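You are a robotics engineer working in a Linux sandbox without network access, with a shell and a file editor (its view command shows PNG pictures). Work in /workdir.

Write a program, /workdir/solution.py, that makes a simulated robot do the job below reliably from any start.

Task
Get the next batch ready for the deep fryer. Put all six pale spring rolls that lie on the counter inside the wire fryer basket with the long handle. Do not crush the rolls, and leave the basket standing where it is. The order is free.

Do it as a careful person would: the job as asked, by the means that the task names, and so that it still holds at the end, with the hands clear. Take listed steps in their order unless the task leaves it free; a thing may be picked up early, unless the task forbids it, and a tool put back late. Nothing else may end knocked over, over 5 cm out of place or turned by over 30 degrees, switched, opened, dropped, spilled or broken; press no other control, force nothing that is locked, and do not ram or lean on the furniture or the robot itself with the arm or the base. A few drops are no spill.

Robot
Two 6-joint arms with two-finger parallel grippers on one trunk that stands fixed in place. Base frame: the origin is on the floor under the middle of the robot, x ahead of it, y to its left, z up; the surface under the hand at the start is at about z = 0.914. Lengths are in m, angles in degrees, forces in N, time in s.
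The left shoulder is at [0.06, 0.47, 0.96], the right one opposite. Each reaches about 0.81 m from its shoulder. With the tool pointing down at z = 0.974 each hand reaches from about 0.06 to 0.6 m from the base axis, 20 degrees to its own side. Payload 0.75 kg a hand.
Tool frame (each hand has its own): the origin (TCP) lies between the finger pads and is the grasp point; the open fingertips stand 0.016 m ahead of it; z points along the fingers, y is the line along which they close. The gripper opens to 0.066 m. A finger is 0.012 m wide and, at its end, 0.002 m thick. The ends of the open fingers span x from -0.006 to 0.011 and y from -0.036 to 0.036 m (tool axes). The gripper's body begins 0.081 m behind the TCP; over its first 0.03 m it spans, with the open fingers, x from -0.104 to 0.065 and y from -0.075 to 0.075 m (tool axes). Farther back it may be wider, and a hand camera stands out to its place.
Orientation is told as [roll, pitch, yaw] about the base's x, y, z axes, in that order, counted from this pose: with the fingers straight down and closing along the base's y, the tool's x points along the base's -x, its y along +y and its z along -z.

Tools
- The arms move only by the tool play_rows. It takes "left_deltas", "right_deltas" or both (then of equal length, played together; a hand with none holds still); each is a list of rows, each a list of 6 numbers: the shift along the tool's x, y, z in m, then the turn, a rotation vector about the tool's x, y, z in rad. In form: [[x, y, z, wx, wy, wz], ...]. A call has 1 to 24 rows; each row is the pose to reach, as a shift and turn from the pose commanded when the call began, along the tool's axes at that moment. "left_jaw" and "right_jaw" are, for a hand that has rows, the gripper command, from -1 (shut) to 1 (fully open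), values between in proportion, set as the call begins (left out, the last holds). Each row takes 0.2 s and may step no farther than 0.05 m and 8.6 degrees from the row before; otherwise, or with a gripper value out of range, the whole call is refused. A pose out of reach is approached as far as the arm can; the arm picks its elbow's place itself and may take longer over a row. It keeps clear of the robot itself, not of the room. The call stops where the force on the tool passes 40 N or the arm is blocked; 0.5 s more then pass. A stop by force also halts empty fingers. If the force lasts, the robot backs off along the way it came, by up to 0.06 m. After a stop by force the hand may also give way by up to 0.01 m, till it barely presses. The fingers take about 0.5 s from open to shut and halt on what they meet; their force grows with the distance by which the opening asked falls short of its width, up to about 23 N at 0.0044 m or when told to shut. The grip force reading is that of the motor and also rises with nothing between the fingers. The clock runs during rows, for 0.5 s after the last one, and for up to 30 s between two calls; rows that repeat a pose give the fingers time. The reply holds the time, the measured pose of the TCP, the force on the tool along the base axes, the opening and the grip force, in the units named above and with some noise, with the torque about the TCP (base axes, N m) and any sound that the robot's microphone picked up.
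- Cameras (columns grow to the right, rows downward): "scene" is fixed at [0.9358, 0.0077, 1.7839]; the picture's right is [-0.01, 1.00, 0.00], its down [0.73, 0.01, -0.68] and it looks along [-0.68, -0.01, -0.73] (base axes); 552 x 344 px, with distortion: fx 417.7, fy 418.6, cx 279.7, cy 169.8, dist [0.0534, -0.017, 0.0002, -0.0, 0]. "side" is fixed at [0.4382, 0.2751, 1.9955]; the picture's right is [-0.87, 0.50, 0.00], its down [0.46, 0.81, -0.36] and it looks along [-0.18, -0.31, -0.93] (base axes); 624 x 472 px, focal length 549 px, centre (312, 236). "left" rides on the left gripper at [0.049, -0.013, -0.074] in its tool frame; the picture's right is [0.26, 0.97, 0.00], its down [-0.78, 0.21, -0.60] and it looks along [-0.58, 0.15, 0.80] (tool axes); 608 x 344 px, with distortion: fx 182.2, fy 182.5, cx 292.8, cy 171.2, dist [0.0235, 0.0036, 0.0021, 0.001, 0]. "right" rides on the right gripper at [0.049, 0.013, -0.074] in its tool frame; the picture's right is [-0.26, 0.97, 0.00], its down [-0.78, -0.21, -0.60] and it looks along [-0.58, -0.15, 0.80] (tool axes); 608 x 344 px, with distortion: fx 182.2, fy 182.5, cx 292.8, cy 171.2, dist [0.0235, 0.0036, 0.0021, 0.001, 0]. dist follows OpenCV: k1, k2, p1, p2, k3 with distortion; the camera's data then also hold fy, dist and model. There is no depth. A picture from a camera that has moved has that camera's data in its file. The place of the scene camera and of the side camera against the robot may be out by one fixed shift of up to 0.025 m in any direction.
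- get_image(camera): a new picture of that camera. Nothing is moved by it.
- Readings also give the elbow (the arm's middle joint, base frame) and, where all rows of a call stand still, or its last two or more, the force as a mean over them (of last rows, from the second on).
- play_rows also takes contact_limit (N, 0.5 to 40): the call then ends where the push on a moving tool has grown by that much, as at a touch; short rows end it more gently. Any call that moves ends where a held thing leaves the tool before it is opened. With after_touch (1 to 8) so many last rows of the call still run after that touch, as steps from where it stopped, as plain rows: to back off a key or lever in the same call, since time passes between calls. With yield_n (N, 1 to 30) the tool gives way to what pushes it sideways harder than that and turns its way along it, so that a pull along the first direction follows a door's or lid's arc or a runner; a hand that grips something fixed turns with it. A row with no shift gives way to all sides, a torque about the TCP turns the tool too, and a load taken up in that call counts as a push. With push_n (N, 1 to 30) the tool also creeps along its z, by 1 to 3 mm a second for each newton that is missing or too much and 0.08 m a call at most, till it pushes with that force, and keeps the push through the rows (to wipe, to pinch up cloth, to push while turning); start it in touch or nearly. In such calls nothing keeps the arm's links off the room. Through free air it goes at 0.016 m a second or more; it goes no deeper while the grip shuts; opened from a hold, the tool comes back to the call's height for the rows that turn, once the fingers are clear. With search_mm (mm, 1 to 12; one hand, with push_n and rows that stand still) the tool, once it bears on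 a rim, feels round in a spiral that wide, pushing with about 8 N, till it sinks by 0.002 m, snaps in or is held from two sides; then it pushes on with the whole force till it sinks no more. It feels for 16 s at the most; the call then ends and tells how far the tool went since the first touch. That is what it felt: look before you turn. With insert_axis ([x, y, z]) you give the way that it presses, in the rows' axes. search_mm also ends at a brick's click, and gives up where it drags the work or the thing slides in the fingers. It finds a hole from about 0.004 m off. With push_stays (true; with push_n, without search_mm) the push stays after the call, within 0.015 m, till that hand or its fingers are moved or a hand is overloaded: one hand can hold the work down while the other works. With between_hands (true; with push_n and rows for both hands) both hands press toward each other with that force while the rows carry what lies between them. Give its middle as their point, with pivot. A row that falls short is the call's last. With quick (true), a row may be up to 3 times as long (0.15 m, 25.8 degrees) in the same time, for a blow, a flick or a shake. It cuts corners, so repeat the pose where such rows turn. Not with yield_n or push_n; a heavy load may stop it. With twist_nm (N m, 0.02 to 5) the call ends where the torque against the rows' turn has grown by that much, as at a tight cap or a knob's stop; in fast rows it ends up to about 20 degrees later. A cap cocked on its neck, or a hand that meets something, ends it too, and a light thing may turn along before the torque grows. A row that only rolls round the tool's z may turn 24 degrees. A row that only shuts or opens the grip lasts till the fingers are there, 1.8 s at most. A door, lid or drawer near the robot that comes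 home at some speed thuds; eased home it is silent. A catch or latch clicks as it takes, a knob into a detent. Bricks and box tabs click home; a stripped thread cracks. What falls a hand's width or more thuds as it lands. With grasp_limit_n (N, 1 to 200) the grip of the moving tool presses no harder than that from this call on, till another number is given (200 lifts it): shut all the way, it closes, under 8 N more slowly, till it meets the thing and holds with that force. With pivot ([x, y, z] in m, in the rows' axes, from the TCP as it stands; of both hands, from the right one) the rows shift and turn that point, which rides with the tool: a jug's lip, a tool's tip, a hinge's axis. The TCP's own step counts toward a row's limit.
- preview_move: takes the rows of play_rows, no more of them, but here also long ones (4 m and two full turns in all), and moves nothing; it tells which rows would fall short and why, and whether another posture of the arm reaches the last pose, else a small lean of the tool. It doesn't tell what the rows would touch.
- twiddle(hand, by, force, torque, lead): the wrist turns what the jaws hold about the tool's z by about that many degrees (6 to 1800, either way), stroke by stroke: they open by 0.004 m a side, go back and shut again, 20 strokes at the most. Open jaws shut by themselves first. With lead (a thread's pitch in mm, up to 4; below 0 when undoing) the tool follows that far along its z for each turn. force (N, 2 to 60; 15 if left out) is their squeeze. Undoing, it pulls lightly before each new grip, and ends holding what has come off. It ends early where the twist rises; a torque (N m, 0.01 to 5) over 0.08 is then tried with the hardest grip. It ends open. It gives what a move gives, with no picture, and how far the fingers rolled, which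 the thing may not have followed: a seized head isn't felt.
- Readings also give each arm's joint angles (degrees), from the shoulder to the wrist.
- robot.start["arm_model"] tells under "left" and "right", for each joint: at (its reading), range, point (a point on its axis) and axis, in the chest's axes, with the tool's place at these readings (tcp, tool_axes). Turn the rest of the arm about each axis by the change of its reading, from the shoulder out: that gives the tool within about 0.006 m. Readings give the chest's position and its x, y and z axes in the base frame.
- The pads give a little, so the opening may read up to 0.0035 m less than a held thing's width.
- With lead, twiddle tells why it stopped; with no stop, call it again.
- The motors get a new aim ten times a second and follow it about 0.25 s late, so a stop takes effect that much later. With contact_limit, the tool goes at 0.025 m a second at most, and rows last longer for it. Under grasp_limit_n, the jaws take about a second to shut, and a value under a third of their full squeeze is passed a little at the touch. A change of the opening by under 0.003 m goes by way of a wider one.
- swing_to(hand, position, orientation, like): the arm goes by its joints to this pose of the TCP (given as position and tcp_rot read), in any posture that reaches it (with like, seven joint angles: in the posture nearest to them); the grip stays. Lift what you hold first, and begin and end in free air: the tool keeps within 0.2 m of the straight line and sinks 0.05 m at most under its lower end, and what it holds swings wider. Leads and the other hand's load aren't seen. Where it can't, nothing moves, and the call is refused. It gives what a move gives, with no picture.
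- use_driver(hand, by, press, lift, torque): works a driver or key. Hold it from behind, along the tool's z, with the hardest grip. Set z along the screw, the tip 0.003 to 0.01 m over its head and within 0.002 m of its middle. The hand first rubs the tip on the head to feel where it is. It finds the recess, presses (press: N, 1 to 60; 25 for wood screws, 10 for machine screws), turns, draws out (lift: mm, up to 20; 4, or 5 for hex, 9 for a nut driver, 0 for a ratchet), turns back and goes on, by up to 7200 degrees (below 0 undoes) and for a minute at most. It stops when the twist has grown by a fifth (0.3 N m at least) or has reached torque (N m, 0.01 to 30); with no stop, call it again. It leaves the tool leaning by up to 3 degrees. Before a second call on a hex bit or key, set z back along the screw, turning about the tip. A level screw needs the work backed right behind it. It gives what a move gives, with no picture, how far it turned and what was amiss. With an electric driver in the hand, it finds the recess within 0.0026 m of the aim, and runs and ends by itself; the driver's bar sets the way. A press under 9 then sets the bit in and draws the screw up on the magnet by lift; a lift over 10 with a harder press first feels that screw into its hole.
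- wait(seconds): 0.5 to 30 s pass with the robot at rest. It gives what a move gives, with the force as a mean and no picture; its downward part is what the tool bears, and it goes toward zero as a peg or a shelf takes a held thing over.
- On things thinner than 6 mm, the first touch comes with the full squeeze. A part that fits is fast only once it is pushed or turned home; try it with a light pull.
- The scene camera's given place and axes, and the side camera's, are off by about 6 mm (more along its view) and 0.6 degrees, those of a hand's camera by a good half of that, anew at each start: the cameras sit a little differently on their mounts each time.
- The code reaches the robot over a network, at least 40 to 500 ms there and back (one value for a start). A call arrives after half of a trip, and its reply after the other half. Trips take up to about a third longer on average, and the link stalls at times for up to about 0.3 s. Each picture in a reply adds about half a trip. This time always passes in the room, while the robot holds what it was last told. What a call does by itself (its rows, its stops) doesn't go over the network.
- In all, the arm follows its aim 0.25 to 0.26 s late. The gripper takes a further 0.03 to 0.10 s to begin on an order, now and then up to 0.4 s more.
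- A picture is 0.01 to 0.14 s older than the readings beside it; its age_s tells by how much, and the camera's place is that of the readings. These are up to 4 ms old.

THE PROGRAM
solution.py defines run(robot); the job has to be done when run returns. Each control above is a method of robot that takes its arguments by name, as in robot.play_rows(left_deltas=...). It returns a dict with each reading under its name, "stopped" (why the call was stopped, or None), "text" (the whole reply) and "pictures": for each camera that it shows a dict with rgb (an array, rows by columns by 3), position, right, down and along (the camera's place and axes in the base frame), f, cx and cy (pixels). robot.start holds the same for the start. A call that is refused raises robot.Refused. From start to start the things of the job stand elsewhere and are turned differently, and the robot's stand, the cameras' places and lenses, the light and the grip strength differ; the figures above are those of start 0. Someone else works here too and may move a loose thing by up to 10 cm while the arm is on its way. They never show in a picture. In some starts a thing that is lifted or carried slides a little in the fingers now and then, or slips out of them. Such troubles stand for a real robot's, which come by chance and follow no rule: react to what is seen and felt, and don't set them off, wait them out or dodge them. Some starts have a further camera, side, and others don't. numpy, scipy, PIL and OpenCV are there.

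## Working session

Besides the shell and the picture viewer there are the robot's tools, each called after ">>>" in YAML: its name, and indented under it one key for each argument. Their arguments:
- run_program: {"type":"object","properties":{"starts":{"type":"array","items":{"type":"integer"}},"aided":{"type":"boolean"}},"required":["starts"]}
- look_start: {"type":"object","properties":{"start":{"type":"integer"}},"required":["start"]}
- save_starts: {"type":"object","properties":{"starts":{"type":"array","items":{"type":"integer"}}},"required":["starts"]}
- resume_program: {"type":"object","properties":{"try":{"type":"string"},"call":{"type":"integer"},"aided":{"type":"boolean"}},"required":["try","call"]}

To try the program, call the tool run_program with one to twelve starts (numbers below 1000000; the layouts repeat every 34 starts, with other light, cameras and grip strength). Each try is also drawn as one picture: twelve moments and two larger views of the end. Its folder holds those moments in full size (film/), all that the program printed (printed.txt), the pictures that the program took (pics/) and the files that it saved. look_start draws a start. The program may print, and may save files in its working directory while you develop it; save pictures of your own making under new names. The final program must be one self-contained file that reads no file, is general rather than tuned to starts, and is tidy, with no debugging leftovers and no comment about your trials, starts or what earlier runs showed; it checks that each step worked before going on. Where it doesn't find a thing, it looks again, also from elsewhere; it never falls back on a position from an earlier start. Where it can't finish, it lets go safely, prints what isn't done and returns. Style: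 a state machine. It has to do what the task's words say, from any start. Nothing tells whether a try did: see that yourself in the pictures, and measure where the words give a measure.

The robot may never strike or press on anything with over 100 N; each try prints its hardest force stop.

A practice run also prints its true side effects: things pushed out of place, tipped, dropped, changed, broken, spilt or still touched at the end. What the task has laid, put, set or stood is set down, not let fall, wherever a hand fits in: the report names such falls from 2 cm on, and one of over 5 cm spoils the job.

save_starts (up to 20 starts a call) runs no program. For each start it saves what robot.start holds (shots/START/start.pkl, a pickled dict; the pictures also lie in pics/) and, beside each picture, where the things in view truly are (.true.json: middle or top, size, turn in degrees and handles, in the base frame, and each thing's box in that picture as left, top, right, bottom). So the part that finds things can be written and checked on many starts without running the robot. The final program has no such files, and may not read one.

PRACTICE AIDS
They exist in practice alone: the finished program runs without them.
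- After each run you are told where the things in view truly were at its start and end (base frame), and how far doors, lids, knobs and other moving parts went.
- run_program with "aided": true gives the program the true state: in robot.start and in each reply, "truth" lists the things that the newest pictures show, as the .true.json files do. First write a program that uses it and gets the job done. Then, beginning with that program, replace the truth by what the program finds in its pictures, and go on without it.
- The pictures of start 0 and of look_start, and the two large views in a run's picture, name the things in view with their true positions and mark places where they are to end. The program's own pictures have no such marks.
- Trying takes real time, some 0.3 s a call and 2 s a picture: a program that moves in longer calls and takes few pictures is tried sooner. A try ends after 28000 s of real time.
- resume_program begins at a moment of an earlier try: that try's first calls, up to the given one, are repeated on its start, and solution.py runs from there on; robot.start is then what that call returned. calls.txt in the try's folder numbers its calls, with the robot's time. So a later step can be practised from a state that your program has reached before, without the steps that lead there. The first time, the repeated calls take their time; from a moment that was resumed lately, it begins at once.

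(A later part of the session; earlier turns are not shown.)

```bash
cd /workdir; cat dev/vision.py
```

```text
import cv2
import numpy as np
from scipy.interpolate import RegularGridInterpolator
from scipy.spatial.transform import Rotation

COUNTER_Z = 0.914
ROLL_LENGTH, ROLL_WIDTH, ROLL_HEIGHT = 0.098, 0.030, 0.024
ROLL_Z = COUNTER_Z + ROLL_HEIGHT / 2
HALF = np.array([0.112, 0.087])
RIM_H, FLOOR_H = 0.105, 0.004
GRIP_H = 0.153


def turn(axis, degrees):
    return Rotation.from_euler(axis, degrees, degrees=True).as_matrix()


def sample(image, uv, outside=0.0):
    """Bilinear values of an image at pixel places uv[..., 2]."""
    flat = np.ascontiguousarray(uv, np.float32).reshape(-1, 2)
    count = len(flat)
    flat = np.vstack([flat, np.zeros((-count % 1024, 2), np.float32)]).reshape(-1, 1024, 2)
    values = cv2.remap(image, flat, None, cv2.INTER_LINEAR,
                       borderMode=cv2.BORDER_CONSTANT, borderValue=(outside,) * 4)
    return values.reshape((-1,) + image.shape[2:])[:count].reshape(uv.shape[:-1] + image.shape[2:])


def blur(image, sigma):
    return cv2.GaussianBlur(image, (0, 0), sigma)


def ramp(value, zero, one):
    return np.clip((value - zero) / (one - zero), 0, 1)


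def over(value, limit):
    return np.maximum(value - limit, 0)


class Basket:
    """Where the basket stands; its own x axis points to the handle."""

    def __init__(self, x, y, heading):
        self.origin, self.heading, self.axes = np.array([x, y, COUNTER_Z]), heading, turn("z", heading)

    def local(self, points):
        return (points - self.origin) @ self.axes

    def world(self, points):
        return points @ self.axes.T + self.origin

    def inside(self, points):
        return (np.abs(self.local(points)[..., :2]) < HALF).all(-1)

    def gap(self, points):
        """How far points are from its walls and its handle."""
        x, y, z = np.moveaxis(self.local(points).astype(np.float32), -1, 0)
        y = np.abs(y)
        du, dv = np.abs(x) - float(HALF[0]), y - float(HALF[1])
        flat = over(du, 0) ** 2 + over(dv, 0) ** 2 + np.minimum(np.maximum(du, dv), 0) ** 2
        wall = np.sqrt(flat + over(z, RIM_H) ** 2) - 0.003
        handle = over(np.abs(x - 0.217), 0.103) ** 2 + over(y, 0.027) ** 2 + over(np.abs(z - 0.125), 0.037) ** 2
        hooks = over(np.abs(x - 0.128), 0.014) ** 2 + over(y, 0.056) ** 2 + over(np.abs(z - 0.07), 0.02) ** 2
        return np.minimum(wall, np.sqrt(np.minimum(handle, hooks)))


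class Roll:
    """A roll's middle and the direction that it lies along."""

    def __init__(self, centre, heading, score=1.0):
        self.centre, self.heading, self.score = np.array(centre, float), float(heading), score
        self.along = np.array([np.cos(np.radians(heading)), np.sin(np.radians(heading)), 0.0])

    def distance(self, points):
        """Level distance of points from its axis."""
        offset = points[..., :2] - self.centre[:2]
        along = np.clip(offset @ self.along[:2], -0.036, 0.036)
        return np.linalg.norm(offset - along[..., None] * self.along[:2], axis=-1)

    def top(self, points):
        """Height of its upper side at these places, or zero beside it."""
        share = 1 - (self.distance(points) / (ROLL_WIDTH / 2)) ** 2
        return np.where(share > 0, self.centre[2] + ROLL_HEIGHT / 2 * np.sqrt(np.abs(share)), 0)


class View:
    """A picture, its camera, and how light and how yellow each pixel is against the counter."""

    def __init__(self, picture):
        self.position = np.array(picture["position"], float)
        self.axes = np.array([picture["right"], picture["down"], picture["along"]], float)
        self.focal = np.array([picture["f"], picture.get("fy", picture["f"])], float)
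        self.centre = np.array([picture["cx"], picture["cy"]], float)
        self.dist = np.array(picture.get("dist", np.zeros(5)), float)
        log = np.log(blur(picture["rgb"].astype(np.float32), 0.7) + 4)
        light = (log[..., 0] + log[..., 1]) / 2
        yellow = light - log[..., 2]
        level = np.percentile(light, 85)
        bright = (light > level - 0.35) & (yellow < 0.6)
        counts, edges = np.histogram(yellow[bright], np.arange(-0.3, 0.6, 0.01))
        tint = edges[np.argmax(np.convolve(counts, [1, 2, 3, 2, 1], "same"))] + 0.005
        self.shade, self.rough = light - level, blur(np.abs(light - blur(light, 1.5)), 2.5)
        bare = ((self.shade > -0.6) & (self.rough < 0.03) & (np.abs(yellow - tint + 0.02) < 0.07)).astype(np.float32)
        weight = blur(bare, 22) + 0.01
        red = log[..., 0] - log[..., 1]
        red = red - (blur(bare * red, 22) + 0.01 * np.median(red[bright])) / weight
        self.yellow = yellow - (blur(bare * yellow, 22) + 0.01 * tint) / weight
        self.light = light - (blur(bare * light, 22) + 0.01 * level) / weight
        self.yellow, self.light = self.yellow.astype(np.float32), self.light.astype(np.float32)
        dark = cv2.morphologyEx((self.light < -1.3).astype(np.uint8), cv2.MORPH_OPEN, np.ones((5, 5)))
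        self.open = 1 - cv2.dilate(dark, np.ones((5, 5))).astype(np.float32)
        self.black = blur(ramp(self.light, -0.7, -1.2), 1.0)
        self.cues = np.dstack([np.clip(self.light, -1.4, 0.3), np.clip(self.yellow, -0.03, 0.45),
                               np.ones_like(self.open)]) * self.open[..., None]
        self.pastry = (ramp(self.yellow + 0.13 * np.clip(self.light, -0.5, 0.3), 0.02, 0.07) * ramp(self.light, -1.0, -0.6)
                       * ramp(blur(self.yellow, 1.2), 0.52, 0.42) * ramp(red - 0.48 * self.yellow, 0.07, 0.03))

    def pixels(self, local):
        """Pixel places of points given in the camera's own axes."""
        depth = np.maximum(local[..., 2], 1e-3)
        x, y = np.clip(local[..., 0] / depth, -3, 3), np.clip(local[..., 1] / depth, -3, 3)
        k1, k2, p1, p2, k3 = self.dist
        r2 = x * x + y * y
        gain = 1 + r2 * (k1 + r2 * (k2 + r2 * k3))
        gain = np.maximum(gain, 0.8)
        u = x * gain + 2 * p1 * x * y + p2 * (r2 + 2 * x * x)
        v = y * gain + p1 * (r2 + 2 * y * y) + 2 * p2 * x * y
        return np.stack([u, v], -1) * self.focal + self.centre

    def project(self, points):
        return self.pixels((points - self.position) @ self.axes.T)

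    def outline(self, points):
        """A mask of the pixels that the hull of these points covers."""
        mask = np.zeros_like(self.open)
        points = points[(points - self.position) @ self.axes[2] > 0.01]
        if len(points):
            cv2.fillConvexPoly(mask, cv2.convexHull(np.round(self.project(points)).astype(np.int32)), 1)
        return mask

    def basket_outline(self, basket):
        return self.outline(basket.world(np.linspace(*WIRE_ENDS[WIRE_KIND < 3].swapaxes(0, 1), 4).reshape(-1, 3) * 1.03))

    def signs(self, hidden):
        """+1 on pastry, -1 off it, and 0 where the picture is dark or hidden."""
        return (2 * self.pastry - 1) * self.open * (1 - hidden)


def plane(xs, ys, z):
    x, y = np.meshgrid(xs, ys, indexing="ij")
    return np.stack([x, y, np.full_like(x, z)], -1)


def basket_wires():
    """Pieces of the basket's frame: their ends, the side where the mesh is, and their kind."""
    pieces = []

    def add(a, b, inward, kind, parts):
        marks = np.linspace(a, b, parts + 1)
        pieces.extend((marks[k:k + 2], inward, kind) for k in range(parts))

    corners = HALF * [(1, 1), (1, -1), (-1, -1), (-1, 1), (1, 1)]
    for a, b in zip(corners, corners[1:]):
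        add([*a, RIM_H], [*b, RIM_H], [0, 0, -1], 0, 4)
        add([*a, 0.002], [*b, 0.002], [*-(a + b), 0], 1, 4)
        add([*a, 0.005], [*a, RIM_H - 0.005], [*-a, 0], 2, 2)
    for side in (-1, 1):
        add([0.116, 0.025 * side, 0.07], [0.116, 0.025 * side, 0.14], [0, side, 0], 3, 1)
        add([0.122, 0.025 * side, 0.146], [0.18, 0.025 * side, 0.15], [0, side, 0], 3, 1)
    return [np.array(column) for column in zip(*pieces)]


WIRE_ENDS, WIRE_INWARD, WIRE_KIND = basket_wires()
WIRE_CUES = np.array([[-3.0, 36, 10, 6.7, 3.6, -1.9, 1.1, 4.0, -1.9],
                      [-3.1, 50, 44, 12, -1.3, -0.3, 3.1, -1.5, 1.9],
                      [-2.3, 7, 3, 11, -2.4, -3.8, -0.5, 1.2, 0.3],
                      [-2.7, 0, 6, 1.4, 8, -8, -1.5, 3.0, -1.0]])

# Points on the handle's black grip (counted +1) and just off its ends and sides (counted -1).
GRIP_SPOTS = np.array([[u, v, GRIP_H] for u, v in ((0.222, 0), (0.262, 0), (0.304, 0), (0.191, 0), (0.338, 0),
                                                   (0.262, -0.034), (0.262, 0.034))])
GRIP_WEIGHTS = np.array([2.5, 2, 2.5, -2.5, -2.5, -1, -1])


def wire_cues(view, axes, origin, reach):
    """Per piece and per half pixel to its side: the signs of a wire there, and how much is in sight."""
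    rotation, origin = view.axes @ axes, view.axes @ (origin - view.position)
    ends = WIRE_ENDS @ rotation.T + origin
    middle = ends.mean(1)
    uv = view.pixels(ends[:, :1] + (ends[:, 1:] - ends[:, :1]) * np.linspace(0.04, 0.96, 20)[:, None])
    run = uv[:, -1] - uv[:, 0]
    length = np.linalg.norm(run, axis=1) + 1e-6
    facing = np.sign(np.sum(np.cross(middle, ends[:, 1] - ends[:, 0]) * (WIRE_INWARD @ rotation.T), 1))
    normal = run[:, ::-1] * [-1, 1] * (facing / length)[:, None]
    pad = 30
    offsets = np.arange(-2 * reach - pad, 2 * reach + pad + 1) / 2
    values = sample(view.cues, uv[:, :, None] + normal[:, None, None] * offsets[:, None])
    rough = np.abs(np.diff(values[..., 0], axis=1)).mean(1)
    sums = np.cumsum(np.dstack([rough, values.mean(1)]), 1)
    half = np.round(0.004 * view.focal[0] / np.maximum(middle[:, 2:], 0.01) - 0.5).clip(1, 7).astype(int)
    at, piece = pad + np.arange(4 * reach + 1), np.arange(len(uv))[:, None]

    def window(first, last):
        total = sums[piece, at + last] - sums[piece, at + first - 1]
        return np.moveaxis(total[..., :3] / np.maximum(total[..., 3:], 1e-3), -1, 0), total[..., 3] / (last - first + 1)

    far = half + np.maximum(3 * half, 6)
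    (on, a), (inner, b), (outer, c) = window(-half, half), window(half + 1, far), window(-far, -half - 1)
    out_step, in_step = on - outer, on - inner
    rough = np.log(np.array([on[0], inner[0], outer[0]]) + 0.008)
    cues = np.stack([np.ones_like(a), out_step[2], in_step[2], np.abs(out_step[1]), np.abs(in_step[1]),
                     out_step[1] + in_step[1], outer[1] - inner[1], rough[1] - rough[0], rough[1] - rough[2]], -1)
    seen = np.clip(np.minimum(np.minimum(a, b), c) * 2.5 - 1, 0, 1)
    seen *= (np.minimum(length / 14, 1) * (ends[:, :, 2].min(1) > 0.04))[:, None]
    return cues, seen, normal


def wire_middles(view, axes, origin):
    return view.project(WIRE_ENDS @ axes.T + origin).mean(1)


def wire_strength(view, axes, origin, reach):
    cues, seen, normal = wire_cues(view, axes, origin, reach)
    odds = (cues * WIRE_CUES[WIRE_KIND, None]).sum(-1)
    strength = np.tanh(np.logaddexp(0, odds + 1) / 3) * seen
    return strength.astype(np.float32), seen[:, 2 * reach], normal


def fit_wires(view, pose, spread, start, reach, rng):
    """The parameters for which the basket lies best on the wires and the grip in a view, and how much of them that finds.

    pose(parameters) gives the basket's axes and origin; spread is how far the parameters may be
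    from zero; the search begins reach pixels to the side of the wires and narrows from there.
    """
    def marks(x):
        axes, origin = pose(x * spread)
        return np.vstack([wire_middles(view, axes, origin), view.project(GRIP_SPOTS @ axes.T + origin)])

    best, count = start / spread, len(WIRE_ENDS)
    while True:
        strength, _, normal = wire_strength(view, *pose(best * spread), reach)
        here = marks(best)
        drift = np.stack([(marks(best + 0.01 * e) - here) * 100 for e in np.eye(len(best))])
        slope = (drift[:, :count] * normal).sum(2) * (strength.max(1) > 0)
        shown = max(np.count_nonzero(strength.max(1)), 1)
        cover = np.linalg.inv(np.eye(len(best)) + slope @ slope.T * len(best) / shown / (0.5 * reach) ** 2)
        step, piece = np.zeros(len(best)), np.arange(count)
        for soft in np.geomspace(reach / 5, max(reach / 20, 0.3), 10):
            curves = cv2.dilate(strength, np.ones((1, 2 * int(soft) + 1)))
            curves = cv2.GaussianBlur(curves, (0, 1), 1.5 * soft)
            trials = rng.multivariate_normal(step, cover, 2000, method="cholesky")
            index = np.clip(np.round(2 * (trials @ slope + reach)), 0, 4 * reach).astype(int)
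            score = curves[piece, index].sum(1) - 0.15 * np.square(trials + best).sum(1)
            score += sample(view.black, here[count:] + np.tensordot(trials, drift[:, count:], 1), 0.5) @ GRIP_WEIGHTS
            elite = trials[np.argsort(-score)[:100]] - step
            cover = 0.3 * cover + 0.7 * elite.T @ elite / len(elite)
            step = step + elite.mean(0)
        best = best + step
        if reach <= 3:
            grip = sample(view.black, marks(best)[count:], 0.5) @ GRIP_WEIGHTS
            return best * spread, wire_strength(view, *pose(best * spread), 1)[0].max(1).sum() + grip
        reach = max(int(reach / 2.2), 3)


class Sighting:
    """Where a view shows the basket, which may be turned about a pivot and shifted from where it is expected."""

    def __init__(self, view, basket, pivot, turns, shifts, rng, tries=4):
        def pose(x):
            swing = Rotation.from_rotvec(x[:3]).as_matrix()
            return swing @ basket.axes, swing @ (basket.origin - pivot) + pivot + x[3:]

        spread = np.r_[np.radians(turns) * np.ones(3), shifts * np.ones(3)]
        near = view.focal[0] / np.linalg.norm(basket.origin + [0, 0, RIM_H / 2] - view.position)
        reach = int(np.clip(2 * near * (spread[3:].max() + 0.2 * spread[:3].max()), 4, 40))
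        fits = [fit_wires(view, pose, spread, rng.normal(size=6) * spread * 0.6 * (k > 0), reach // (1 + k % 2), rng)
                for k in range(tries)]
        x = max(fits, key=lambda fit: fit[1])[0]
        fits += [fit_wires(view, pose, spread, x + rng.normal(size=6) * spread * 0.2, max(reach // 4, 4), rng)
                 for _ in range(tries - 1)]
        x, self.found = max(fits, key=lambda fit: fit[1])
        self.view, (self.axes, self.origin) = view, pose(x)
        self.basket = Basket(*self.origin[:2], np.degrees(np.arctan2(self.axes[1, 0], self.axes[0, 0])))
        strength, seen, normal = wire_strength(view, self.axes, self.origin, 1)
        self.share = strength.max(1).sum() / max(seen.sum(), 15)
        self.pieces = strength.max(1) > 0.4
        self.middles, self.normal = wire_middles(view, self.axes, self.origin)[self.pieces], normal[self.pieces]

    def misfit(self, basket, position, axes):
        """By how many pixels the wires would be missed if the basket and the camera stood so."""
        ends = self.view.pixels((basket.world(WIRE_ENDS[self.pieces]) - position) @ axes.T)
        return ((ends.mean(1) - self.middles) * self.normal).sum(1)


def search_basket(view, rng):
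    """The best sighting among the places where a view shows mesh in the basket's shape."""
    shade, yellow = blur(view.shade, 1.5), blur(view.yellow, 1.5)
    mesh = (shade > -1.2) * (yellow > -0.03) * (yellow < 0.3) * np.clip((view.rough - 0.008) / 0.012, 0, 1)
    mesh = blur(mesh * np.clip(0.4 - 2 * shade, 0, 1).astype(np.float32), 1.5)
    body = np.array([(u, v, z) for u in np.linspace(-0.105, 0.105, 7) for v in np.linspace(-0.08, 0.08, 5)
                     for z in (0.0, 0.09) if z == 0 or abs(u) > 0.1 or abs(v) > 0.07])
    places = plane(np.arange(0.2, 0.8, 0.0125), np.arange(-0.4, 0.4, 0.0125), COUNTER_Z).reshape(-1, 1, 3)
    guesses = []
    for heading in np.arange(-90, 90, 7.5):
        score = sample(mesh, view.project(places + body @ turn("z", heading).T), 0.3).mean(1)
        guesses.append((score.max(), *places[score.argmax(), 0, :2], heading))
    guesses = [Basket(*guess[1:]) for guess in sorted(guesses, reverse=True)[:14]]
    best = max((Sighting(view, guess, guess.origin, [0.3, 0.3, 6], 0.015, rng, 1) for guess in guesses),
               key=lambda sighting: sighting.found).basket
    ahead, turned = (Sighting(view, Basket(*best.origin[:2], best.heading + half), best.origin, [0.5, 0.5, 2], 0.012, rng)
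                     for half in (0, 180))
    return turned if turned.found > ahead.found + 4 else ahead


class FixedCamera:
    """A camera in the room. Its pose is corrected by the basket, whose place it then watches."""

    def __init__(self, robot, name, rng):
        self.robot, self.name, self.rng, self.pose, self.share = robot, name, rng, None, 0.0

    def look(self):
        view = View(self.robot.get_image(camera=self.name)["pictures"][self.name])
        if self.pose:
            view.position, view.axes = self.pose
        return view

    def register(self, sighting, basket):
        """Correct the pose so that the sighting lies on this basket."""
        back, view = basket.axes @ sighting.axes.T, sighting.view
        self.pose = back @ (view.position - sighting.origin) + basket.origin, view.axes @ back.T
        self.share = sighting.share

    def locate(self, basket):
        """Where the basket stands now, or None if this camera can't tell."""
        def near(guess):
            return Sighting(view, guess, guess.origin, [0.05, 0.05, 1.5], [0.005, 0.005, 0.0005], self.rng, 2)

        view = self.look()
        best = near(basket)
        if best.share < 0.88 * self.share:
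            best = max(best, near(search_basket(view, self.rng).basket), key=lambda sighting: sighting.found)
        return best.basket if best.share > 0.7 * self.share else None


def roll_fit(view, signs, poses, height):
    """For rolls at poses [x, y, heading]: the mean sign within their outlines, and just round them."""
    along = np.stack([np.cos(np.radians(poses[:, 2])), np.sin(np.radians(poses[:, 2])), 0 * poses[:, 2]], -1)
    across = along[:, [1, 0, 2]] * [-1, 1, 0]
    centre = np.column_stack([poses[:, :2], np.full(len(poses), height)])
    ray = (centre - view.position) / (view.position[2] - height)
    long = ROLL_LENGTH / 2 + 0.006 * np.abs((ray * along).sum(1, keepdims=True))
    wide = np.hypot(ROLL_WIDTH / 2, ROLL_HEIGHT / 2 * (ray * across).sum(1, keepdims=True))
    inner = [(a, b) for a in (-0.93, -0.8, -0.55, -0.2, 0.2, 0.55, 0.8, 0.93) for b in (-0.8, -0.45, 0, 0.45, 0.8)]
    outer = [(a, b) for a in (-0.85, -0.5, -0.17, 0.17, 0.5, 0.85) for b in (-1.5, -1.2, 1.2, 1.5)]
    outer += [(a, b) for a in (-1.2, -1.08, 1.08, 1.2) for b in (-0.6, 0, 0.6)]
    spots = np.array(inner + outer) @ np.stack([along * long, across * wide], 1) + centre[:, None]
    values = sample(signs, view.project(spots))
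    return values[:, :len(inner)].mean(1), values[:, len(inner):].mean(1)


def find_rolls(view, signs, places, height, rng):
    """Poses and scores of the rolls near these places; signs is +1 on pastry, -1 off it, 0 where hidden."""
    places = places[sample(blur(signs, 1.0), view.project(places)) > 0.2, :2]
    headings = np.arange(0, 180, 15.0)
    poses = np.column_stack([places.repeat(len(headings), 0), np.tile(headings, len(places))])
    found = []
    if len(poses):
        inner, outer = roll_fit(view, signs, poses, height)
        scores = (inner - outer) / 2 * (inner > 0.15)
    while len(poses) and scores.max() > 0.3:
        pose = poses[scores.argmax()]
        for size in (1.0, 0.6, 0.35):
            trials = pose + rng.normal(size=(300, 3)) * [0.005, 0.005, 8] * size
            inner, outer = roll_fit(view, signs, trials, height)
            pose = trials[np.argsort(outer - inner)[:12]].mean(0)
        inner, outer = roll_fit(view, signs, pose[None], height)
        roll = Roll([*pose[:2], height], pose[2], (inner[0] - outer[0]) / 2 * (inner[0] > 0.3))
        scores[scores.argmax()] = 0
        scores[roll.distance(poses) < 0.02] = 0
        if roll.score > 0.4 and all(other.distance(roll.centre) > 0.02 for other in found):
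            found.append(roll)
    return found


class Clutter:
    """A map of where something other than the bare counter or a roll has been seen."""

    CORNER, STEP = np.array([0.1, -0.7]), 0.0025

    def __init__(self):
        self.cells = plane(*(c + self.STEP * np.arange(n) for c, n in zip(self.CORNER, (320, 560))), COUNTER_Z + 0.01)
        self.chart = np.zeros(self.cells.shape[:2], np.uint8)

    def add(self, view, hidden):
        foreign = (view.light < -0.9) | (view.yellow < -0.15)
        uv, ray = view.project(self.cells), view.position - self.cells
        known = (sample(1 - hidden, uv) > 0.99) & (np.linalg.norm(ray[..., :2], axis=-1) < 1.2 * ray[..., 2])
        known &= ray @ view.axes[2] < 0
        self.chart[known] = sample(foreign.astype(np.float32), uv)[known] > 0.5

    def crowding(self, rolls):
        """A function that tells how deep points lie within the clutter or these rolls, a margin included."""
        taken = cv2.morphologyEx(self.chart, cv2.MORPH_CLOSE, np.ones((7, 7)))
        for roll in rolls:
            taken |= roll.distance(self.cells) < ROLL_WIDTH / 2
        inward, outward = (cv2.distanceTransform(mask, cv2.DIST_L2, 3) for mask in (taken, 1 - taken))
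        depth = np.clip((inward - outward) * self.STEP + 0.004, 0, 0.018).astype(np.float32)
        return lambda points: sample(depth, (points[..., 1::-1] - self.CORNER[::-1]) / self.STEP)
```

```bash
cd /workdir; cat dev/plan.py
```

```text
from vision import *

UPPER_ARM, FOREARM, HAND = 0.3059, 0.300, 0.1997
SHOULDER = {"left": np.array([0.06, 0.47, 0.96]), "right": np.array([0.06, -0.47, 0.96])}
MAX_REACH = 0.592
PINCH, TIP_END = np.array([0.002, 0.0, 0.008]), np.array([0.002, 0.0, 0.016])
TIP_HEIGHT = 0.003
UP = np.array([0.0, 0.0, 1.0])
FULL_OPENING, RELEASE_OPENING = 0.066, 0.042
STAND_OFF = 0.075
REST_H = FLOOR_H + ROLL_HEIGHT / 2
SPINE = np.linspace(-0.04, 0.04, 9)


def joints_of(side, position, frame):
    """Joint angles (degrees) for tool poses, and how far the wrist is from the shoulder."""
    wrist = position - HAND * frame[..., 2] - SHOULDER[side]
    reach = np.linalg.norm(wrist, axis=-1)
    swing = np.arctan2(wrist[..., 1], wrist[..., 0])
    lean = np.arccos(wrist[..., 2] / reach)
    upper = lean - np.arccos(np.clip((UPPER_ARM**2 + reach**2 - FOREARM**2) / (2 * UPPER_ARM * reach), -1, 1))
    fore = lean + np.arccos(np.clip((FOREARM**2 + reach**2 - UPPER_ARM**2) / (2 * FOREARM * reach), -1, 1))
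    rest = np.swapaxes(Rotation.from_euler("ZY", np.stack([swing, fore], -1)).as_matrix(), -1, -2) @ frame
    angles = [swing, upper, fore - upper, np.arctan2(rest[..., 1, 2], rest[..., 0, 2]),
              np.arccos(np.clip(rest[..., 2, 2], -1, 1)), np.arctan2(rest[..., 2, 1], -rest[..., 2, 0])]
    return np.degrees(np.stack(angles, -1)), reach


def pose_of(side, joints):
    """Tool position and axes for joint angles."""
    q = np.radians(joints)
    upper = Rotation.from_euler("ZY", q[..., :2]).as_matrix()
    fore = Rotation.from_euler("ZY", np.stack([q[..., 0], q[..., 1] + q[..., 2]], -1)).as_matrix()
    frame = fore @ Rotation.from_euler("ZYZ", q[..., 3:]).as_matrix()
    return SHOULDER[side] + UPPER_ARM * upper[..., 2] + FOREARM * fore[..., 2] + HAND * frame[..., 2], frame


class Kinematics:
    """Turns an arm's joint readings into the pose that its tool truly has, and back."""

    # Joint zeros (degrees), shift at the rest pose (m), shift (m) and turn (rad) of the hand camera.
    SPREAD = np.array([0.9] * 3 + [2.5] * 3 + [0.003] * 3 + [0.003] * 3 + [0.006] * 3)

    def __init__(self, side, rest, errors=np.zeros(15)):
        self.side, self.rest, self.errors = side, rest, errors
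        self.shift = errors[6:9] + pose_of(side, rest)[0] - pose_of(side, rest + errors[:6])[0]

    def pose(self, joints):
        position, frame = pose_of(self.side, joints + self.errors[:6])
        return position + self.shift, frame

    def joints(self, position, frame):
        joints, reach = joints_of(self.side, position - self.shift, frame)
        return joints - self.errors[:6], reach

    def strain(self, position, frame):
        """Zero for poses that the arm takes with ease, and growing beyond them."""
        q, reach = self.joints(position, frame)
        angles = (over(np.abs(q[..., 3]), 75) + over(q[..., 4], 118) + over(-q[..., 4], -22)
                  + over(np.abs(q[..., 5]), 155) + over(q[..., 1], 76))
        return over(reach, MAX_REACH) + over(-reach, -0.25) + 0.001 * angles


def hand_points(side, opening):
    """Points that outline the gripper, in the tool frame; the first four are the fingertips' corners."""
    fingers = [[0.002 + k * half_x, sign * (opening / 2 + thick), z]
               for z, half_x, thick in ((0.016, 0.006, 0.003), (0.002, 0.011, 0.009), (-0.012, 0.016, 0.015),
                                        (-0.026, 0.021, 0.021), (-0.04, 0.026, 0.027), (-0.055, 0.03, 0.028))
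               for sign in (-1, 1) for k in (-1, 1)]
    rail = [[x, y, z] for x in (-0.028, 0.028) for y in np.linspace(-0.075, 0.075, 9) for z in (-0.072, -0.095)]
    rail += [[0, y, z] for y in (-0.075, 0.075) for z in (-0.072, -0.095)]
    lens = [0.053, -0.013 if side == "left" else 0.013, -0.08] + 0.012 * np.vstack([np.eye(3), -np.eye(3)])
    block = [[x, y, z] for x, z in ((-0.1, -0.093), (-0.08, -0.102), (-0.06, -0.11), (-0.109, -0.114))
             for y in (-0.023, 0.023)]
    wrist = [[x, y, z] for x in (-0.03, 0.028) for y in (-0.028, 0.028) for z in (-0.112, -0.13, -0.15, -0.175, -0.2)]
    return np.vstack([fingers, rail, lens, block, wrist])


def carry(points, position, frame):
    """Tool-frame points in the base frame, for one or many poses."""
    return points @ np.swapaxes(frame, -1, -2) + position[..., None, :]


def grip_frame(heading, slope, twist, pitch):
    """Tool axes, and the roll's direction, for a roll that points along heading and dips by slope.

    The tool is turned about the roll by twist and leans along it by pitch (all in degrees).
    """
    heading, slope, twist, pitch = np.broadcast_arrays(heading, slope, twist, pitch)
    roll = Rotation.from_euler("ZYX", np.stack([heading, slope, twist], -1), degrees=True).as_matrix()
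    lean = Rotation.from_rotvec(pitch[..., None] * [0, -1, 0], degrees=True).as_matrix()
    return roll @ lean * [-1, 1, -1], roll[..., 0]


class Pile:
    """What lies in the basket, as maps of its top and of the height at which a further roll would bear on it."""

    STEP = 0.003

    def __init__(self, basket, rolls):
        self.basket = basket
        cells = basket.world(plane(np.arange(-50, 51) * self.STEP, np.arange(-50, 51) * self.STEP, 0))
        self.surface = np.full(cells.shape[:2], COUNTER_Z + FLOOR_H)
        self.bearing = np.full(cells.shape[:2], COUNTER_Z + REST_H)
        for roll in rolls:
            share = over(1 - (roll.distance(cells) / ROLL_WIDTH) ** 2, 0)
            self.bearing = np.maximum(self.bearing, (share > 0) * (roll.centre[2] + ROLL_HEIGHT * np.sqrt(share)))
            self.surface = np.maximum(self.surface, roll.top(cells))

    def read(self, chart, points):
        index = np.clip(np.round(self.basket.local(points)[..., :2] / self.STEP).astype(int) + 50, 0, 100)
        return chart[index[..., 0], index[..., 1]]

    def rest_height(self, centre, along):
        """The lowest height that a roll let go here may settle at."""
        level = along * [1, 1, 0] / np.linalg.norm(along[..., :2], axis=-1, keepdims=True)
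        aside = np.cross(UP, level)[..., None, :] * np.linspace(-0.024, 0.024, 7)[:, None]
        spine = (centre[..., None, :] + aside)[..., None, :] + level[..., None, None, :] * SPINE[:, None]
        heights = self.read(self.bearing, spine)
        walled = (np.abs(self.basket.local(spine[..., 4, :])[..., :2]) > HALF - 0.014).any(-1)
        walled[..., 3] = False
        return ((heights[..., :4].max(-1) + heights[..., 5:].max(-1)) / 2 + walled).min(-1)


def minimise(cost, low, high, rng, seeds=None):
    """Search a box for the lowest cost: many random trials, of which the best are improved."""
    low, high = np.array(low, float), np.array(high, float)
    trials = rng.uniform(low, high, (5000, len(low)))
    if seeds is not None:
        trials[:len(seeds)] = np.clip(seeds, low, high)
    costs = cost(trials)
    for rounds, keep in ((np.geomspace(0.1, 0.025, 12), 32), (np.geomspace(0.04, 0.003, 30), 6)):
        order = np.argsort(costs)[:keep]
        trials, costs = trials[order], costs[order]
        for size in rounds:
            steps = rng.normal(size=(keep, 640 // keep, len(low))) * rng.uniform(0.2, 1.3, (keep, 640 // keep, 1))
            near = np.clip(trials[:, None] + steps * size * (high - low), low, high)
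            near[:, 0] = trials
            values = cost(near.reshape(-1, len(low))).reshape(keep, -1)
            trials, costs = near[np.arange(keep), values.argmin(1)], values.min(1)
    return trials[costs.argmin()], costs.min()


class GraspPlanner:
    """Ways to take one roll from the counter: [end, twist, opening, shift aside, pitch, offset along the roll]."""

    PITCHES, OFFSETS = np.arange(-35, 51, 5.0), np.linspace(-0.027, 0.027, 7)
    STANCES = [(0.062, 0), (0.05, 0.004), (0.05, -0.004), (0.04, 0)]

    def __init__(self, model, roll, basket, crowding):
        self.model, self.roll, self.basket, self.crowding = model, roll, basket, crowding

    def pose(self, x):
        end, twist, opening, shift, pitch, offset = np.moveaxis(x, -1, 0)
        frame, along = grip_frame(self.roll.heading + 180 * end, 0, twist, pitch)
        position = self.roll.centre - offset[..., None] * along - frame @ PINCH + frame[..., 1] * shift[..., None]
        lowest = position[..., 2] + frame[..., 2, :] @ TIP_END - 0.007 * np.abs(frame[..., 2, 0])
        lowest -= (opening / 2 + 0.002) * np.abs(frame[..., 2, 1])
        wanted = COUNTER_Z + TIP_HEIGHT * ramp(np.abs(twist), 28, 8)
        return position + frame[..., 2] * ((wanted - lowest) / frame[..., 2, 2])[..., None], frame

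    def judge(self, x):
        """Cost of each way, and its clearance from the basket."""
        position, frame = self.pose(x)
        twist, opening, _, pitch, offset = x[:, 1:].T
        shut, spread = hand_points(self.model.side, 0), hand_points(self.model.side, 1)
        points = carry(shut + (spread - shut) * opening[:, None, None], position, frame)
        back = -frame[..., 2]
        gap = np.min([self.basket.gap(points + back[:, None] * d).min(1) for d in (0, 0.035, STAND_OFF)], 0)
        strain = self.model.strain(position, frame) + self.model.strain(position + back * STAND_OFF, frame)
        depth = TIP_END[2] - ((self.roll.centre - position) * frame[..., 2]).sum(1) + offset * np.sin(np.radians(pitch))
        cost = 20 * strain + 0.5 * over(-gap, -0.014) + 6 * over(-gap, -0.007)
        cost += 3 * over(COUNTER_Z + 0.02 - points[:, 24:, 2].min(1), 0) + 3 * over(-depth, -0.007)
        cost += 1.5 * self.crowding(points[:, :4]).max(1) + 0.4 * self.crowding(points[:, 4:8]).max(1)
        cost += 0.004 * (twist / 20) ** 2 + 0.002 * (pitch / 40) ** 2 + 0.003 * (offset / 0.028) ** 2
        return cost + 0.15 * (FULL_OPENING - opening), gap

    def best(self, holds, ends=(0, 1)):
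        """For each hold [pitch, offset]: the best way, its cost and its clearance."""
        ways = np.array([[[end, twist, *stance, *hold] for hold in holds]
                         for end in ends for twist in range(-32, 33, 4) for stance in self.STANCES])
        cost, gap = np.hstack([self.judge(part) for part in ways.reshape(4 * len(ends), -1, 6)]).reshape(2, -1, len(holds))
        best, column = cost.argmin(0), np.arange(len(holds))
        return ways[best, column], cost[best, column], gap[best, column]

    def cost_of_holds(self):
        """The cost of the best way for any hold, as a function."""
        table = self.best([(pitch, offset) for pitch in self.PITCHES for offset in self.OFFSETS])[1]
        return RegularGridInterpolator((self.PITCHES, self.OFFSETS), table.reshape(len(self.PITCHES), -1))


class SetDownPlanner:
    """Ways to lay a held roll in the basket: [u, v, heading, slope, twist, lift, pitch, offset]."""

    LOW, HIGH = [-0.095, -0.07, -200, -55, -50, 0.003], [0.095, 0.07, 200, 40, 50, 0.04]

    def __init__(self, model, basket, contents, pinch=PINCH):
        self.model, self.basket, self.pile, self.pinch = model, basket, Pile(basket, contents), pinch
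        self.points = hand_points(model.side, RELEASE_OPENING)

    def pose(self, x):
        u, v, heading, slope, twist, lift, pitch, offset = x.T
        frame, along = grip_frame(heading + self.basket.heading, slope, twist, pitch)
        centre = self.basket.world(np.stack([u, v, 0 * u], -1))
        spine = centre[:, None] + along[:, None] * SPINE[:, None] * 1.15
        centre[:, 2] += (self.pile.read(self.pile.bearing, spine) - spine[..., 2]).max(1) + lift
        return centre - offset[:, None] * along - frame @ self.pinch, frame, centre, along

    def judge(self, x):
        """Cost of each way, its clearance from the basket, how far the roll's middle sinks, the arm's strain."""
        position, frame, centre, along = self.pose(x)
        points = carry(self.points, position, frame)
        gap = self.basket.gap(points).min(1)
        for rise in (0.03, 0.06):
            gap = np.minimum(gap, self.basket.gap(self.raised(points, position, rise)).min(1))
        strain = self.model.strain(position, frame)
        lying = along @ self.basket.axes
        ends = (np.abs(x[:, :2]) + np.abs(lying[:, :2]) * 0.045 + 0.016 - HALF).max(1)
        rest = self.pile.rest_height(centre, along)
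        fall = centre[:, 2] - rest
        pinched = over(self.pile.read(self.pile.surface, points[:, :8]) + 0.003 - points[:, :8, 2], 0).max(1)
        cost = 20 * strain + 0.8 * over(-gap, -0.018) + 4 * over(-gap, -0.011) + 20 * over(-gap, -0.006)
        cost += 0.6 * over(ends, -0.016) + 5 * over(ends, -0.009) + 3 * pinched
        cost += 0.8 * over(fall, 0.005) + 1.5 * over(fall, 0.013) + 0.4 * x[:, 5] + 0.003 * (x[:, 3] / 20) ** 2
        cost += 0.35 * (rest - COUNTER_Z - REST_H) + 1.5 * over(rest, COUNTER_Z + REST_H + 0.026)
        cost += 0.1 * (0.095 - x[:, 0]) + 0.012 * np.abs(lying[:, 0])
        return cost, gap, fall, strain

    def raised(self, points, position, rise):
        """The points after the arm has risen at the shoulder."""
        out = position - SHOULDER[self.model.side]
        axis = np.cross(out, UP)
        swing = Rotation.from_rotvec(axis * rise / np.square(axis).sum(-1, keepdims=True)).as_matrix()
        return (points - SHOULDER[self.model.side]) @ np.swapaxes(swing, -1, -2) + SHOULDER[self.model.side]

    def with_grasp(self, grasps, rng):
        """The best way, with the hold that suits both it and the grasp, and their cost."""
        hold_cost = grasps.cost_of_holds()
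        return minimise(lambda x: self.judge(x)[0] + hold_cost(x[:, 6:]), self.LOW + [grasps.PITCHES[0], grasps.OFFSETS[0]],
                        self.HIGH + [grasps.PITCHES[-1], grasps.OFFSETS[-1]], rng)

    def with_hold(self, hold, before, rng):
        """The best way for a given hold; one like the way chosen before is preferred."""
        def cost(x):
            return self.judge(x)[0] + 0.004 * np.tanh(np.abs((x - before)[:, :3] / [0.03, 0.03, 40]).sum(1))

        return minimise(cost, self.LOW + hold, self.HIGH + hold, rng, before[None])[0]
```

```bash
cd /workdir; cat dev/arm.py
```

```text
from plan import *
from scipy.optimize import least_squares

TIP_CORNERS = np.array([[0.008, -0.0342, 0.016], [0.008, 0.0342, 0.016]])
RAISE = np.array([0, -1.0, 0, 0, 0, 0])
GRIP_FORCE, HELD_WIDTHS = 6.0, (0.016, 0.034)


class Stopped(Exception):
    """A move ended before its last row."""


class Arm:
    """One arm with its camera. It moves along joint paths and makes up for the lag of its soft joints."""

    # How much more the joints read than they are told (degrees), after growing and after shrinking.
    LAG = np.array([[-0.1, 0.0, -0.3, -0.15, 0.0, -0.2], [0.2, 1.6, 0.6, 0.15, 0.35, 0.2]])

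    def __init__(self, robot, side):
        self.robot, self.side = robot, side
        self.read(robot.start)
        self.home, self.lag, self.aim = self.joints, self.LAG.copy(), None
        self.model = Kinematics(side, self.home)
        self.first_view = View(robot.start["pictures"][side])
        position, frame = pose_of(side, self.joints)
        self.lens_at, self.lens_axes = (self.first_view.position - position) @ frame, self.first_view.axes @ frame
        self.brightest, self.held = self.first_view.shade, None

    def read(self, reply):
        self.reply, self.width = reply, reply[self.side + "_width"]
        frame = turn("xyz", reply[self.side + "_tcp_rot"]) * [-1, 1, -1]
        self.joints = joints_of(self.side, np.array(reply[self.side + "_position"]), frame)[0]

    def settle(self):
        """Command the pose that the arm is in, so that later rows have a known pose to start from."""
        side, reply = self.side, self.reply
        self.aim = self.joints
        self.read(self.robot.swing_to(hand=side, position=reply[side + "_position"],
                                      orientation=reply[side + "_tcp_rot"], like=reply[side + "_joint angles"]))

    def play(self, aims, **options):
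        """Command these joint angles one after the other."""
        for first in range(0, len(aims), 24):
            here, axes = pose_of(self.side, self.aim)
            position, frame = pose_of(self.side, aims[first:first + 24])
            rows = np.hstack([(position - here) @ axes, Rotation.from_matrix(axes.T @ frame).as_rotvec()])
            self.read(self.robot.play_rows(**{self.side + "_deltas": rows.tolist()}, **options))
            if self.reply["stopped"]:
                self.aim = None
                raise Stopped(self.reply["stopped"])
            self.aim = aims[first:first + 24][-1]

    def follow(self, path, step=0.04, learn=True):
        """Move so that the joints read these angles in turn, with rows of at most this step."""
        if self.aim is None:
            self.settle()
        path, start = np.vstack([self.joints, path]), self.joints
        aims, lag = [self.aim], self.joints - self.aim
        for a, b in zip(path, path[1:]):
            lag = np.where(b - a > 0.06, self.lag[0], np.where(b - a < -0.06, self.lag[1], lag))
            aims += [*np.linspace(aims[-1], a - lag, 4), *np.linspace(a - lag, b - lag, 30)]
        aims = np.array(aims)
        position, frame = pose_of(self.side, aims)
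        turned = Rotation.from_matrix(frame[:-1].swapaxes(1, 2) @ frame[1:]).magnitude()
        steps = np.max([np.linalg.norm(np.diff(position, axis=0), axis=1), 0.31 * turned,
                        0.005 * np.abs(np.diff(aims, axis=0)).max(1)], 0)
        marks = np.r_[0, np.cumsum(steps + 1e-9)]
        wanted = np.linspace(0, marks[-1], int(marks[-1] / step) + 2)[1:]
        self.play(np.column_stack([np.interp([*wanted, marks[-1]], marks, column) for column in aims.T]))
        if learn:
            lag, moved = self.joints - self.aim, self.joints - (path[-2] if len(path) > 2 else start)
            self.lag[0] = np.where(moved > 0.3, lag, np.minimum(self.lag[0], lag))
            self.lag[1] = np.where(moved < -0.3, lag, np.maximum(self.lag[1], lag))
            self.lag = np.clip(self.lag, self.LAG - 1, self.LAG + 1)

    def jaw(self, opening, **options):
        if self.aim is None:
            self.settle()
        self.play(np.tile(self.aim, (2, 1)), **{self.side + "_jaw": 2 * opening / FULL_OPENING - 1}, **options)

    def close(self):
        """Close the fingers gently. While they drag on the counter, the shoulder is eased upward."""
        self.jaw(0, grasp_limit_n=GRIP_FORCE)
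        start = self.pose()[0]
        step = np.degrees(0.003 / np.linalg.norm((start - SHOULDER[self.side])[:2])) * RAISE
        for _ in range(8):
            if self.width > HELD_WIDTHS[1] and self.pose()[0][2] < start[2] + 0.005:
                self.play(np.tile(self.aim + step, (3, 1)))

    def pose(self):
        return self.model.pose(self.joints)

    def straight(self, position, frame, step=0.02, learn=True):
        """Move the tool along a straight line to a pose that is turned little from its present one."""
        here = self.pose()[0]
        line = np.linspace(here, position, int(np.linalg.norm(position - here) / 0.025) + 2)
        path = self.model.joints(line, np.tile(frame, (len(line), 1, 1)))[0]
        self.follow((path + np.linspace(self.joints - path[0], np.zeros(6), len(line)))[1:], step, learn)

    def headroom(self, joints, basket):
        """By how many degrees the shoulder must rise from these joint angles for the hand to be clear of everything."""
        rises = np.arange(0, 45, 1.0)
        outline = np.vstack([hand_points(self.side, self.width), *([self.held.outline()] if self.held else [])])
        points = carry(outline, *self.model.pose((joints[:, None] + rises[:, None] * RAISE).reshape(-1, 6)))
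        height = points[..., 2] - COUNTER_Z
        if basket:
            blocked = (height < 0.06) | (basket.gap(points) < 0.03) | (basket.inside(points) & (height < RIM_H + 0.03))
        else:
            blocked = height < GRIP_H + 0.04
        return (blocked.any(1).reshape(len(joints), -1) * (rises + 1)).max(1)

    def travel(self, goal, basket):
        """Go to these joint angles over everything that stands on the counter."""
        line = np.linspace(self.joints, goal, 25)
        index = np.arange(len(line))
        rise = (self.headroom(line, basket) - 1.5 * np.abs(index - index[:, None])).max(1)
        self.follow(np.vstack([line + rise[:, None] * RAISE, goal]))

    def camera(self, joints, model):
        """Place and axes that the hand camera truly has at these joint readings."""
        position, frame = model.pose(joints)
        mount = self.lens_axes @ Rotation.from_rotvec(model.errors[12:]).as_matrix()
        return position + frame @ (self.lens_at + model.errors[9:12]), mount @ frame.swapaxes(-1, -2)

    def lens_pixels(self, points, model):
        """Where points of the tool frame show in the hand camera."""
        mount = self.lens_axes @ Rotation.from_rotvec(model.errors[12:]).as_matrix()
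        return self.first_view.pixels((points - self.lens_at - model.errors[9:12]) @ mount.T)

    def look(self):
        view = View(self.robot.get_image(camera=self.side)["pictures"][self.side])
        frame = view.axes.T @ self.lens_axes
        view.joints = joints_of(self.side, view.position - frame @ self.lens_at, frame)[0]
        view.position, view.axes = self.camera(view.joints, self.model)
        return view

    def fingers(self):
        """A mask of the fingers in the hand camera."""
        mask = np.zeros_like(self.brightest)
        outer = hand_points(self.side, self.width)[:24]
        for sign in (-1, 1):
            finger = outer[outer[:, 1] * sign > 0]
            finger = np.vstack([finger, finger * [1, 0, 1] + [0, sign * self.width / 2, 0]])
            cv2.fillConvexPoly(mask, cv2.convexHull(self.lens_pixels(finger, self.model).astype(np.int32)), 1)
        mask[280:] = 1
        return cv2.dilate(mask, np.ones((11, 11)))

    def tip_corners(self):
        """Pixels of the open fingertips' corners: the fingers alone stay dark in all pictures."""
        nominal = Kinematics(self.side, self.home)
        dark = cv2.morphologyEx((self.brightest < -0.7).astype(np.uint8), cv2.MORPH_OPEN, np.ones((3, 3)))
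        pixels, corners = np.argwhere(dark)[:, ::-1], []
        for near, beyond in zip(*(self.lens_pixels(TIP_CORNERS * k, nominal) for k in (1, [1.1, 0.99, 1.02]))):
            around = np.vstack([pixels[np.linalg.norm(pixels - near, axis=1) < 26], near + 30 * (near - beyond)])
            height = around @ (beyond - near) / np.linalg.norm(beyond - near)
            corners.append(around[height > height.max() - 1.5].mean(0))
        return np.array(corners)

    def viewpoints(self, targets, rng):
        """Joint angles, clear of everything, from which the hand camera sees most of these points from close by."""
        middle = targets.mean(0)
        bearing = np.degrees(np.arctan2(*(middle - SHOULDER[self.side])[1::-1]))
        joints = rng.uniform([bearing - 22, -10, 28, -45, 35, -115], [bearing + 22, 55, 105, 45, 115, 115], (12000, 6))
        position, frame = self.model.pose(joints)
        lowest = carry(hand_points(self.side, FULL_OPENING), position, frame)[..., 2].min(1)
        joints = joints[(lowest > COUNTER_Z + GRIP_H + 0.045) & (lowest < COUNTER_Z + 0.28) & (frame[:, 2, 2] < -0.65)]
        position, axes = self.camera(joints, self.model)
        pixels = self.first_view.pixels((targets - position[:, None]) @ axes.swapaxes(1, 2))
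        merit = sample(1 - self.fingers(), pixels).mean(1)
        merit -= 3 * over(np.linalg.norm(position - middle, axis=1), 0.3)
        merit -= 2 * over(np.linalg.norm((position - middle)[:, :2], axis=1), 0.16)
        return joints[np.argsort(-merit)[:60]]


class Held:
    """A roll in the fingers, at [x, z, pitch] in the tool frame; the pattern on its wrapper shows if it slides."""

    SKIN = plane(np.arange(-0.048, 0.049, 0.002), np.linspace(-0.009, 0.009, 7), 0.0)
    SKIN[..., 2] = ROLL_HEIGHT / 2 * np.sqrt(1 - (2 * SKIN[..., 1] / ROLL_WIDTH) ** 2)
    PLAY = np.array([0.035, 0.014, 60])

    def __init__(self, arm, middle, along):
        self.arm, self.at = arm, np.array([middle[0], middle[2], np.degrees(np.arctan2(along[2], -along[0]))])
        self.first, self.first_shown = self.pattern(self.picture(), self.at[None])

    def points(self, at, local):
        """Points given along, across and above the roll's middle, in the tool frame."""
        x, z, pitch = at.T.reshape((3, -1) + (1,) * (local.ndim - 1))
        cos, sin = np.cos(np.radians(pitch)), np.sin(np.radians(pitch))
        along, across, above = np.moveaxis(local, -1, 0)
        return np.stack([x - along * cos - above * sin, across + 0 * x, z + along * sin - above * cos], -1)

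    def picture(self):
        view = self.arm.look()
        return np.dstack([blur(view.light, 1.5), 2 * blur(view.yellow, 1.5), 1 - self.arm.fingers()])

    def pattern(self, picture, at):
        """How the wrapper's colour changes along the roll, and where that is in sight."""
        values = sample(picture, self.arm.lens_pixels(self.points(at, self.SKIN), self.arm.model))
        change = np.clip(values[:, 4:] - values[:, :-4], -0.25, 0.25)[..., :2]
        return change, np.minimum(values[:, 4:], values[:, :-4])[..., 2:] > 0.99

    def likeness(self, picture, at):
        change, shown = self.pattern(picture, at)
        a, b = change * (shown & self.first_shown), self.first * (shown & self.first_shown)
        total = (1, 2, 3)
        return (a * b).sum(total) / np.sqrt((a * a).sum(total) * (b * b).sum(total) + 4)

    def follow(self, rng):
        """Look at the roll and note where it is now; returns how far its ends have slid."""
        def slid(x):
            turned = np.radians(x[:, 2:])
            arm_x, arm_z = self.at[:2] - PINCH[::2]
            middle = np.cos(turned) * [arm_x, arm_z] + np.sin(turned) * [arm_z, -arm_x] + PINCH[::2] + x[:, :2]
            return np.column_stack([middle, self.at[2] + x[:, 2]])

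        picture, before = self.picture(), self.outline()
        x, cost = minimise(lambda x: 0.25 * np.abs(x / self.PLAY).sum(1) - self.likeness(picture, slid(x)),
                           -self.PLAY, self.PLAY, rng, np.zeros((1, 3)))
        self.match = -cost
        if cost < -0.3:
            self.at = slid(x[None])[0]
        return np.linalg.norm(self.outline() - before, axis=1).max()

    def outline(self):
        return self.points(self.at, np.linspace([-0.05, 0, -0.012], [0.05, 0, -0.012], 5))[0]


def fit_arms(arms, sightings, guess):
    """Fit the arms' errors and the basket's place to the sightings; returns the basket and each sighting's misfit."""
    corners = [arm.tip_corners() for arm in arms]

    def unpack(x):
        models = [Kinematics(arm.side, arm.home, errors * Kinematics.SPREAD)
                  for arm, errors in zip(arms, x[3:].reshape(len(arms), -1))]
        return models, Basket(*guess.origin[:2] + 0.03 * x[:2], guess.heading + 4 * x[2])

    def misfits(models, basket):
        return [sighting.misfit(basket, *arm.camera(sighting.view.joints, models[arms.index(arm)]))
                for arm, sighting in sightings]

    def residuals(x):
        models, basket = unpack(x)
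        tips = [(arm.lens_pixels(TIP_CORNERS, model) - seen).ravel() * 2 for arm, model, seen in zip(arms, models, corners)]
        pixels = np.concatenate(misfits(models, basket) + tips) / 1.5
        return np.r_[pixels / (1 + pixels**2 / 4) ** 0.25, x]

    models, basket = unpack(least_squares(residuals, np.zeros(3 + 15 * len(arms)), max_nfev=25).x)
    for arm, model in zip(arms, models):
        arm.model = model
    return basket, [np.abs(misfit).mean() for misfit in misfits(models, basket)]
```

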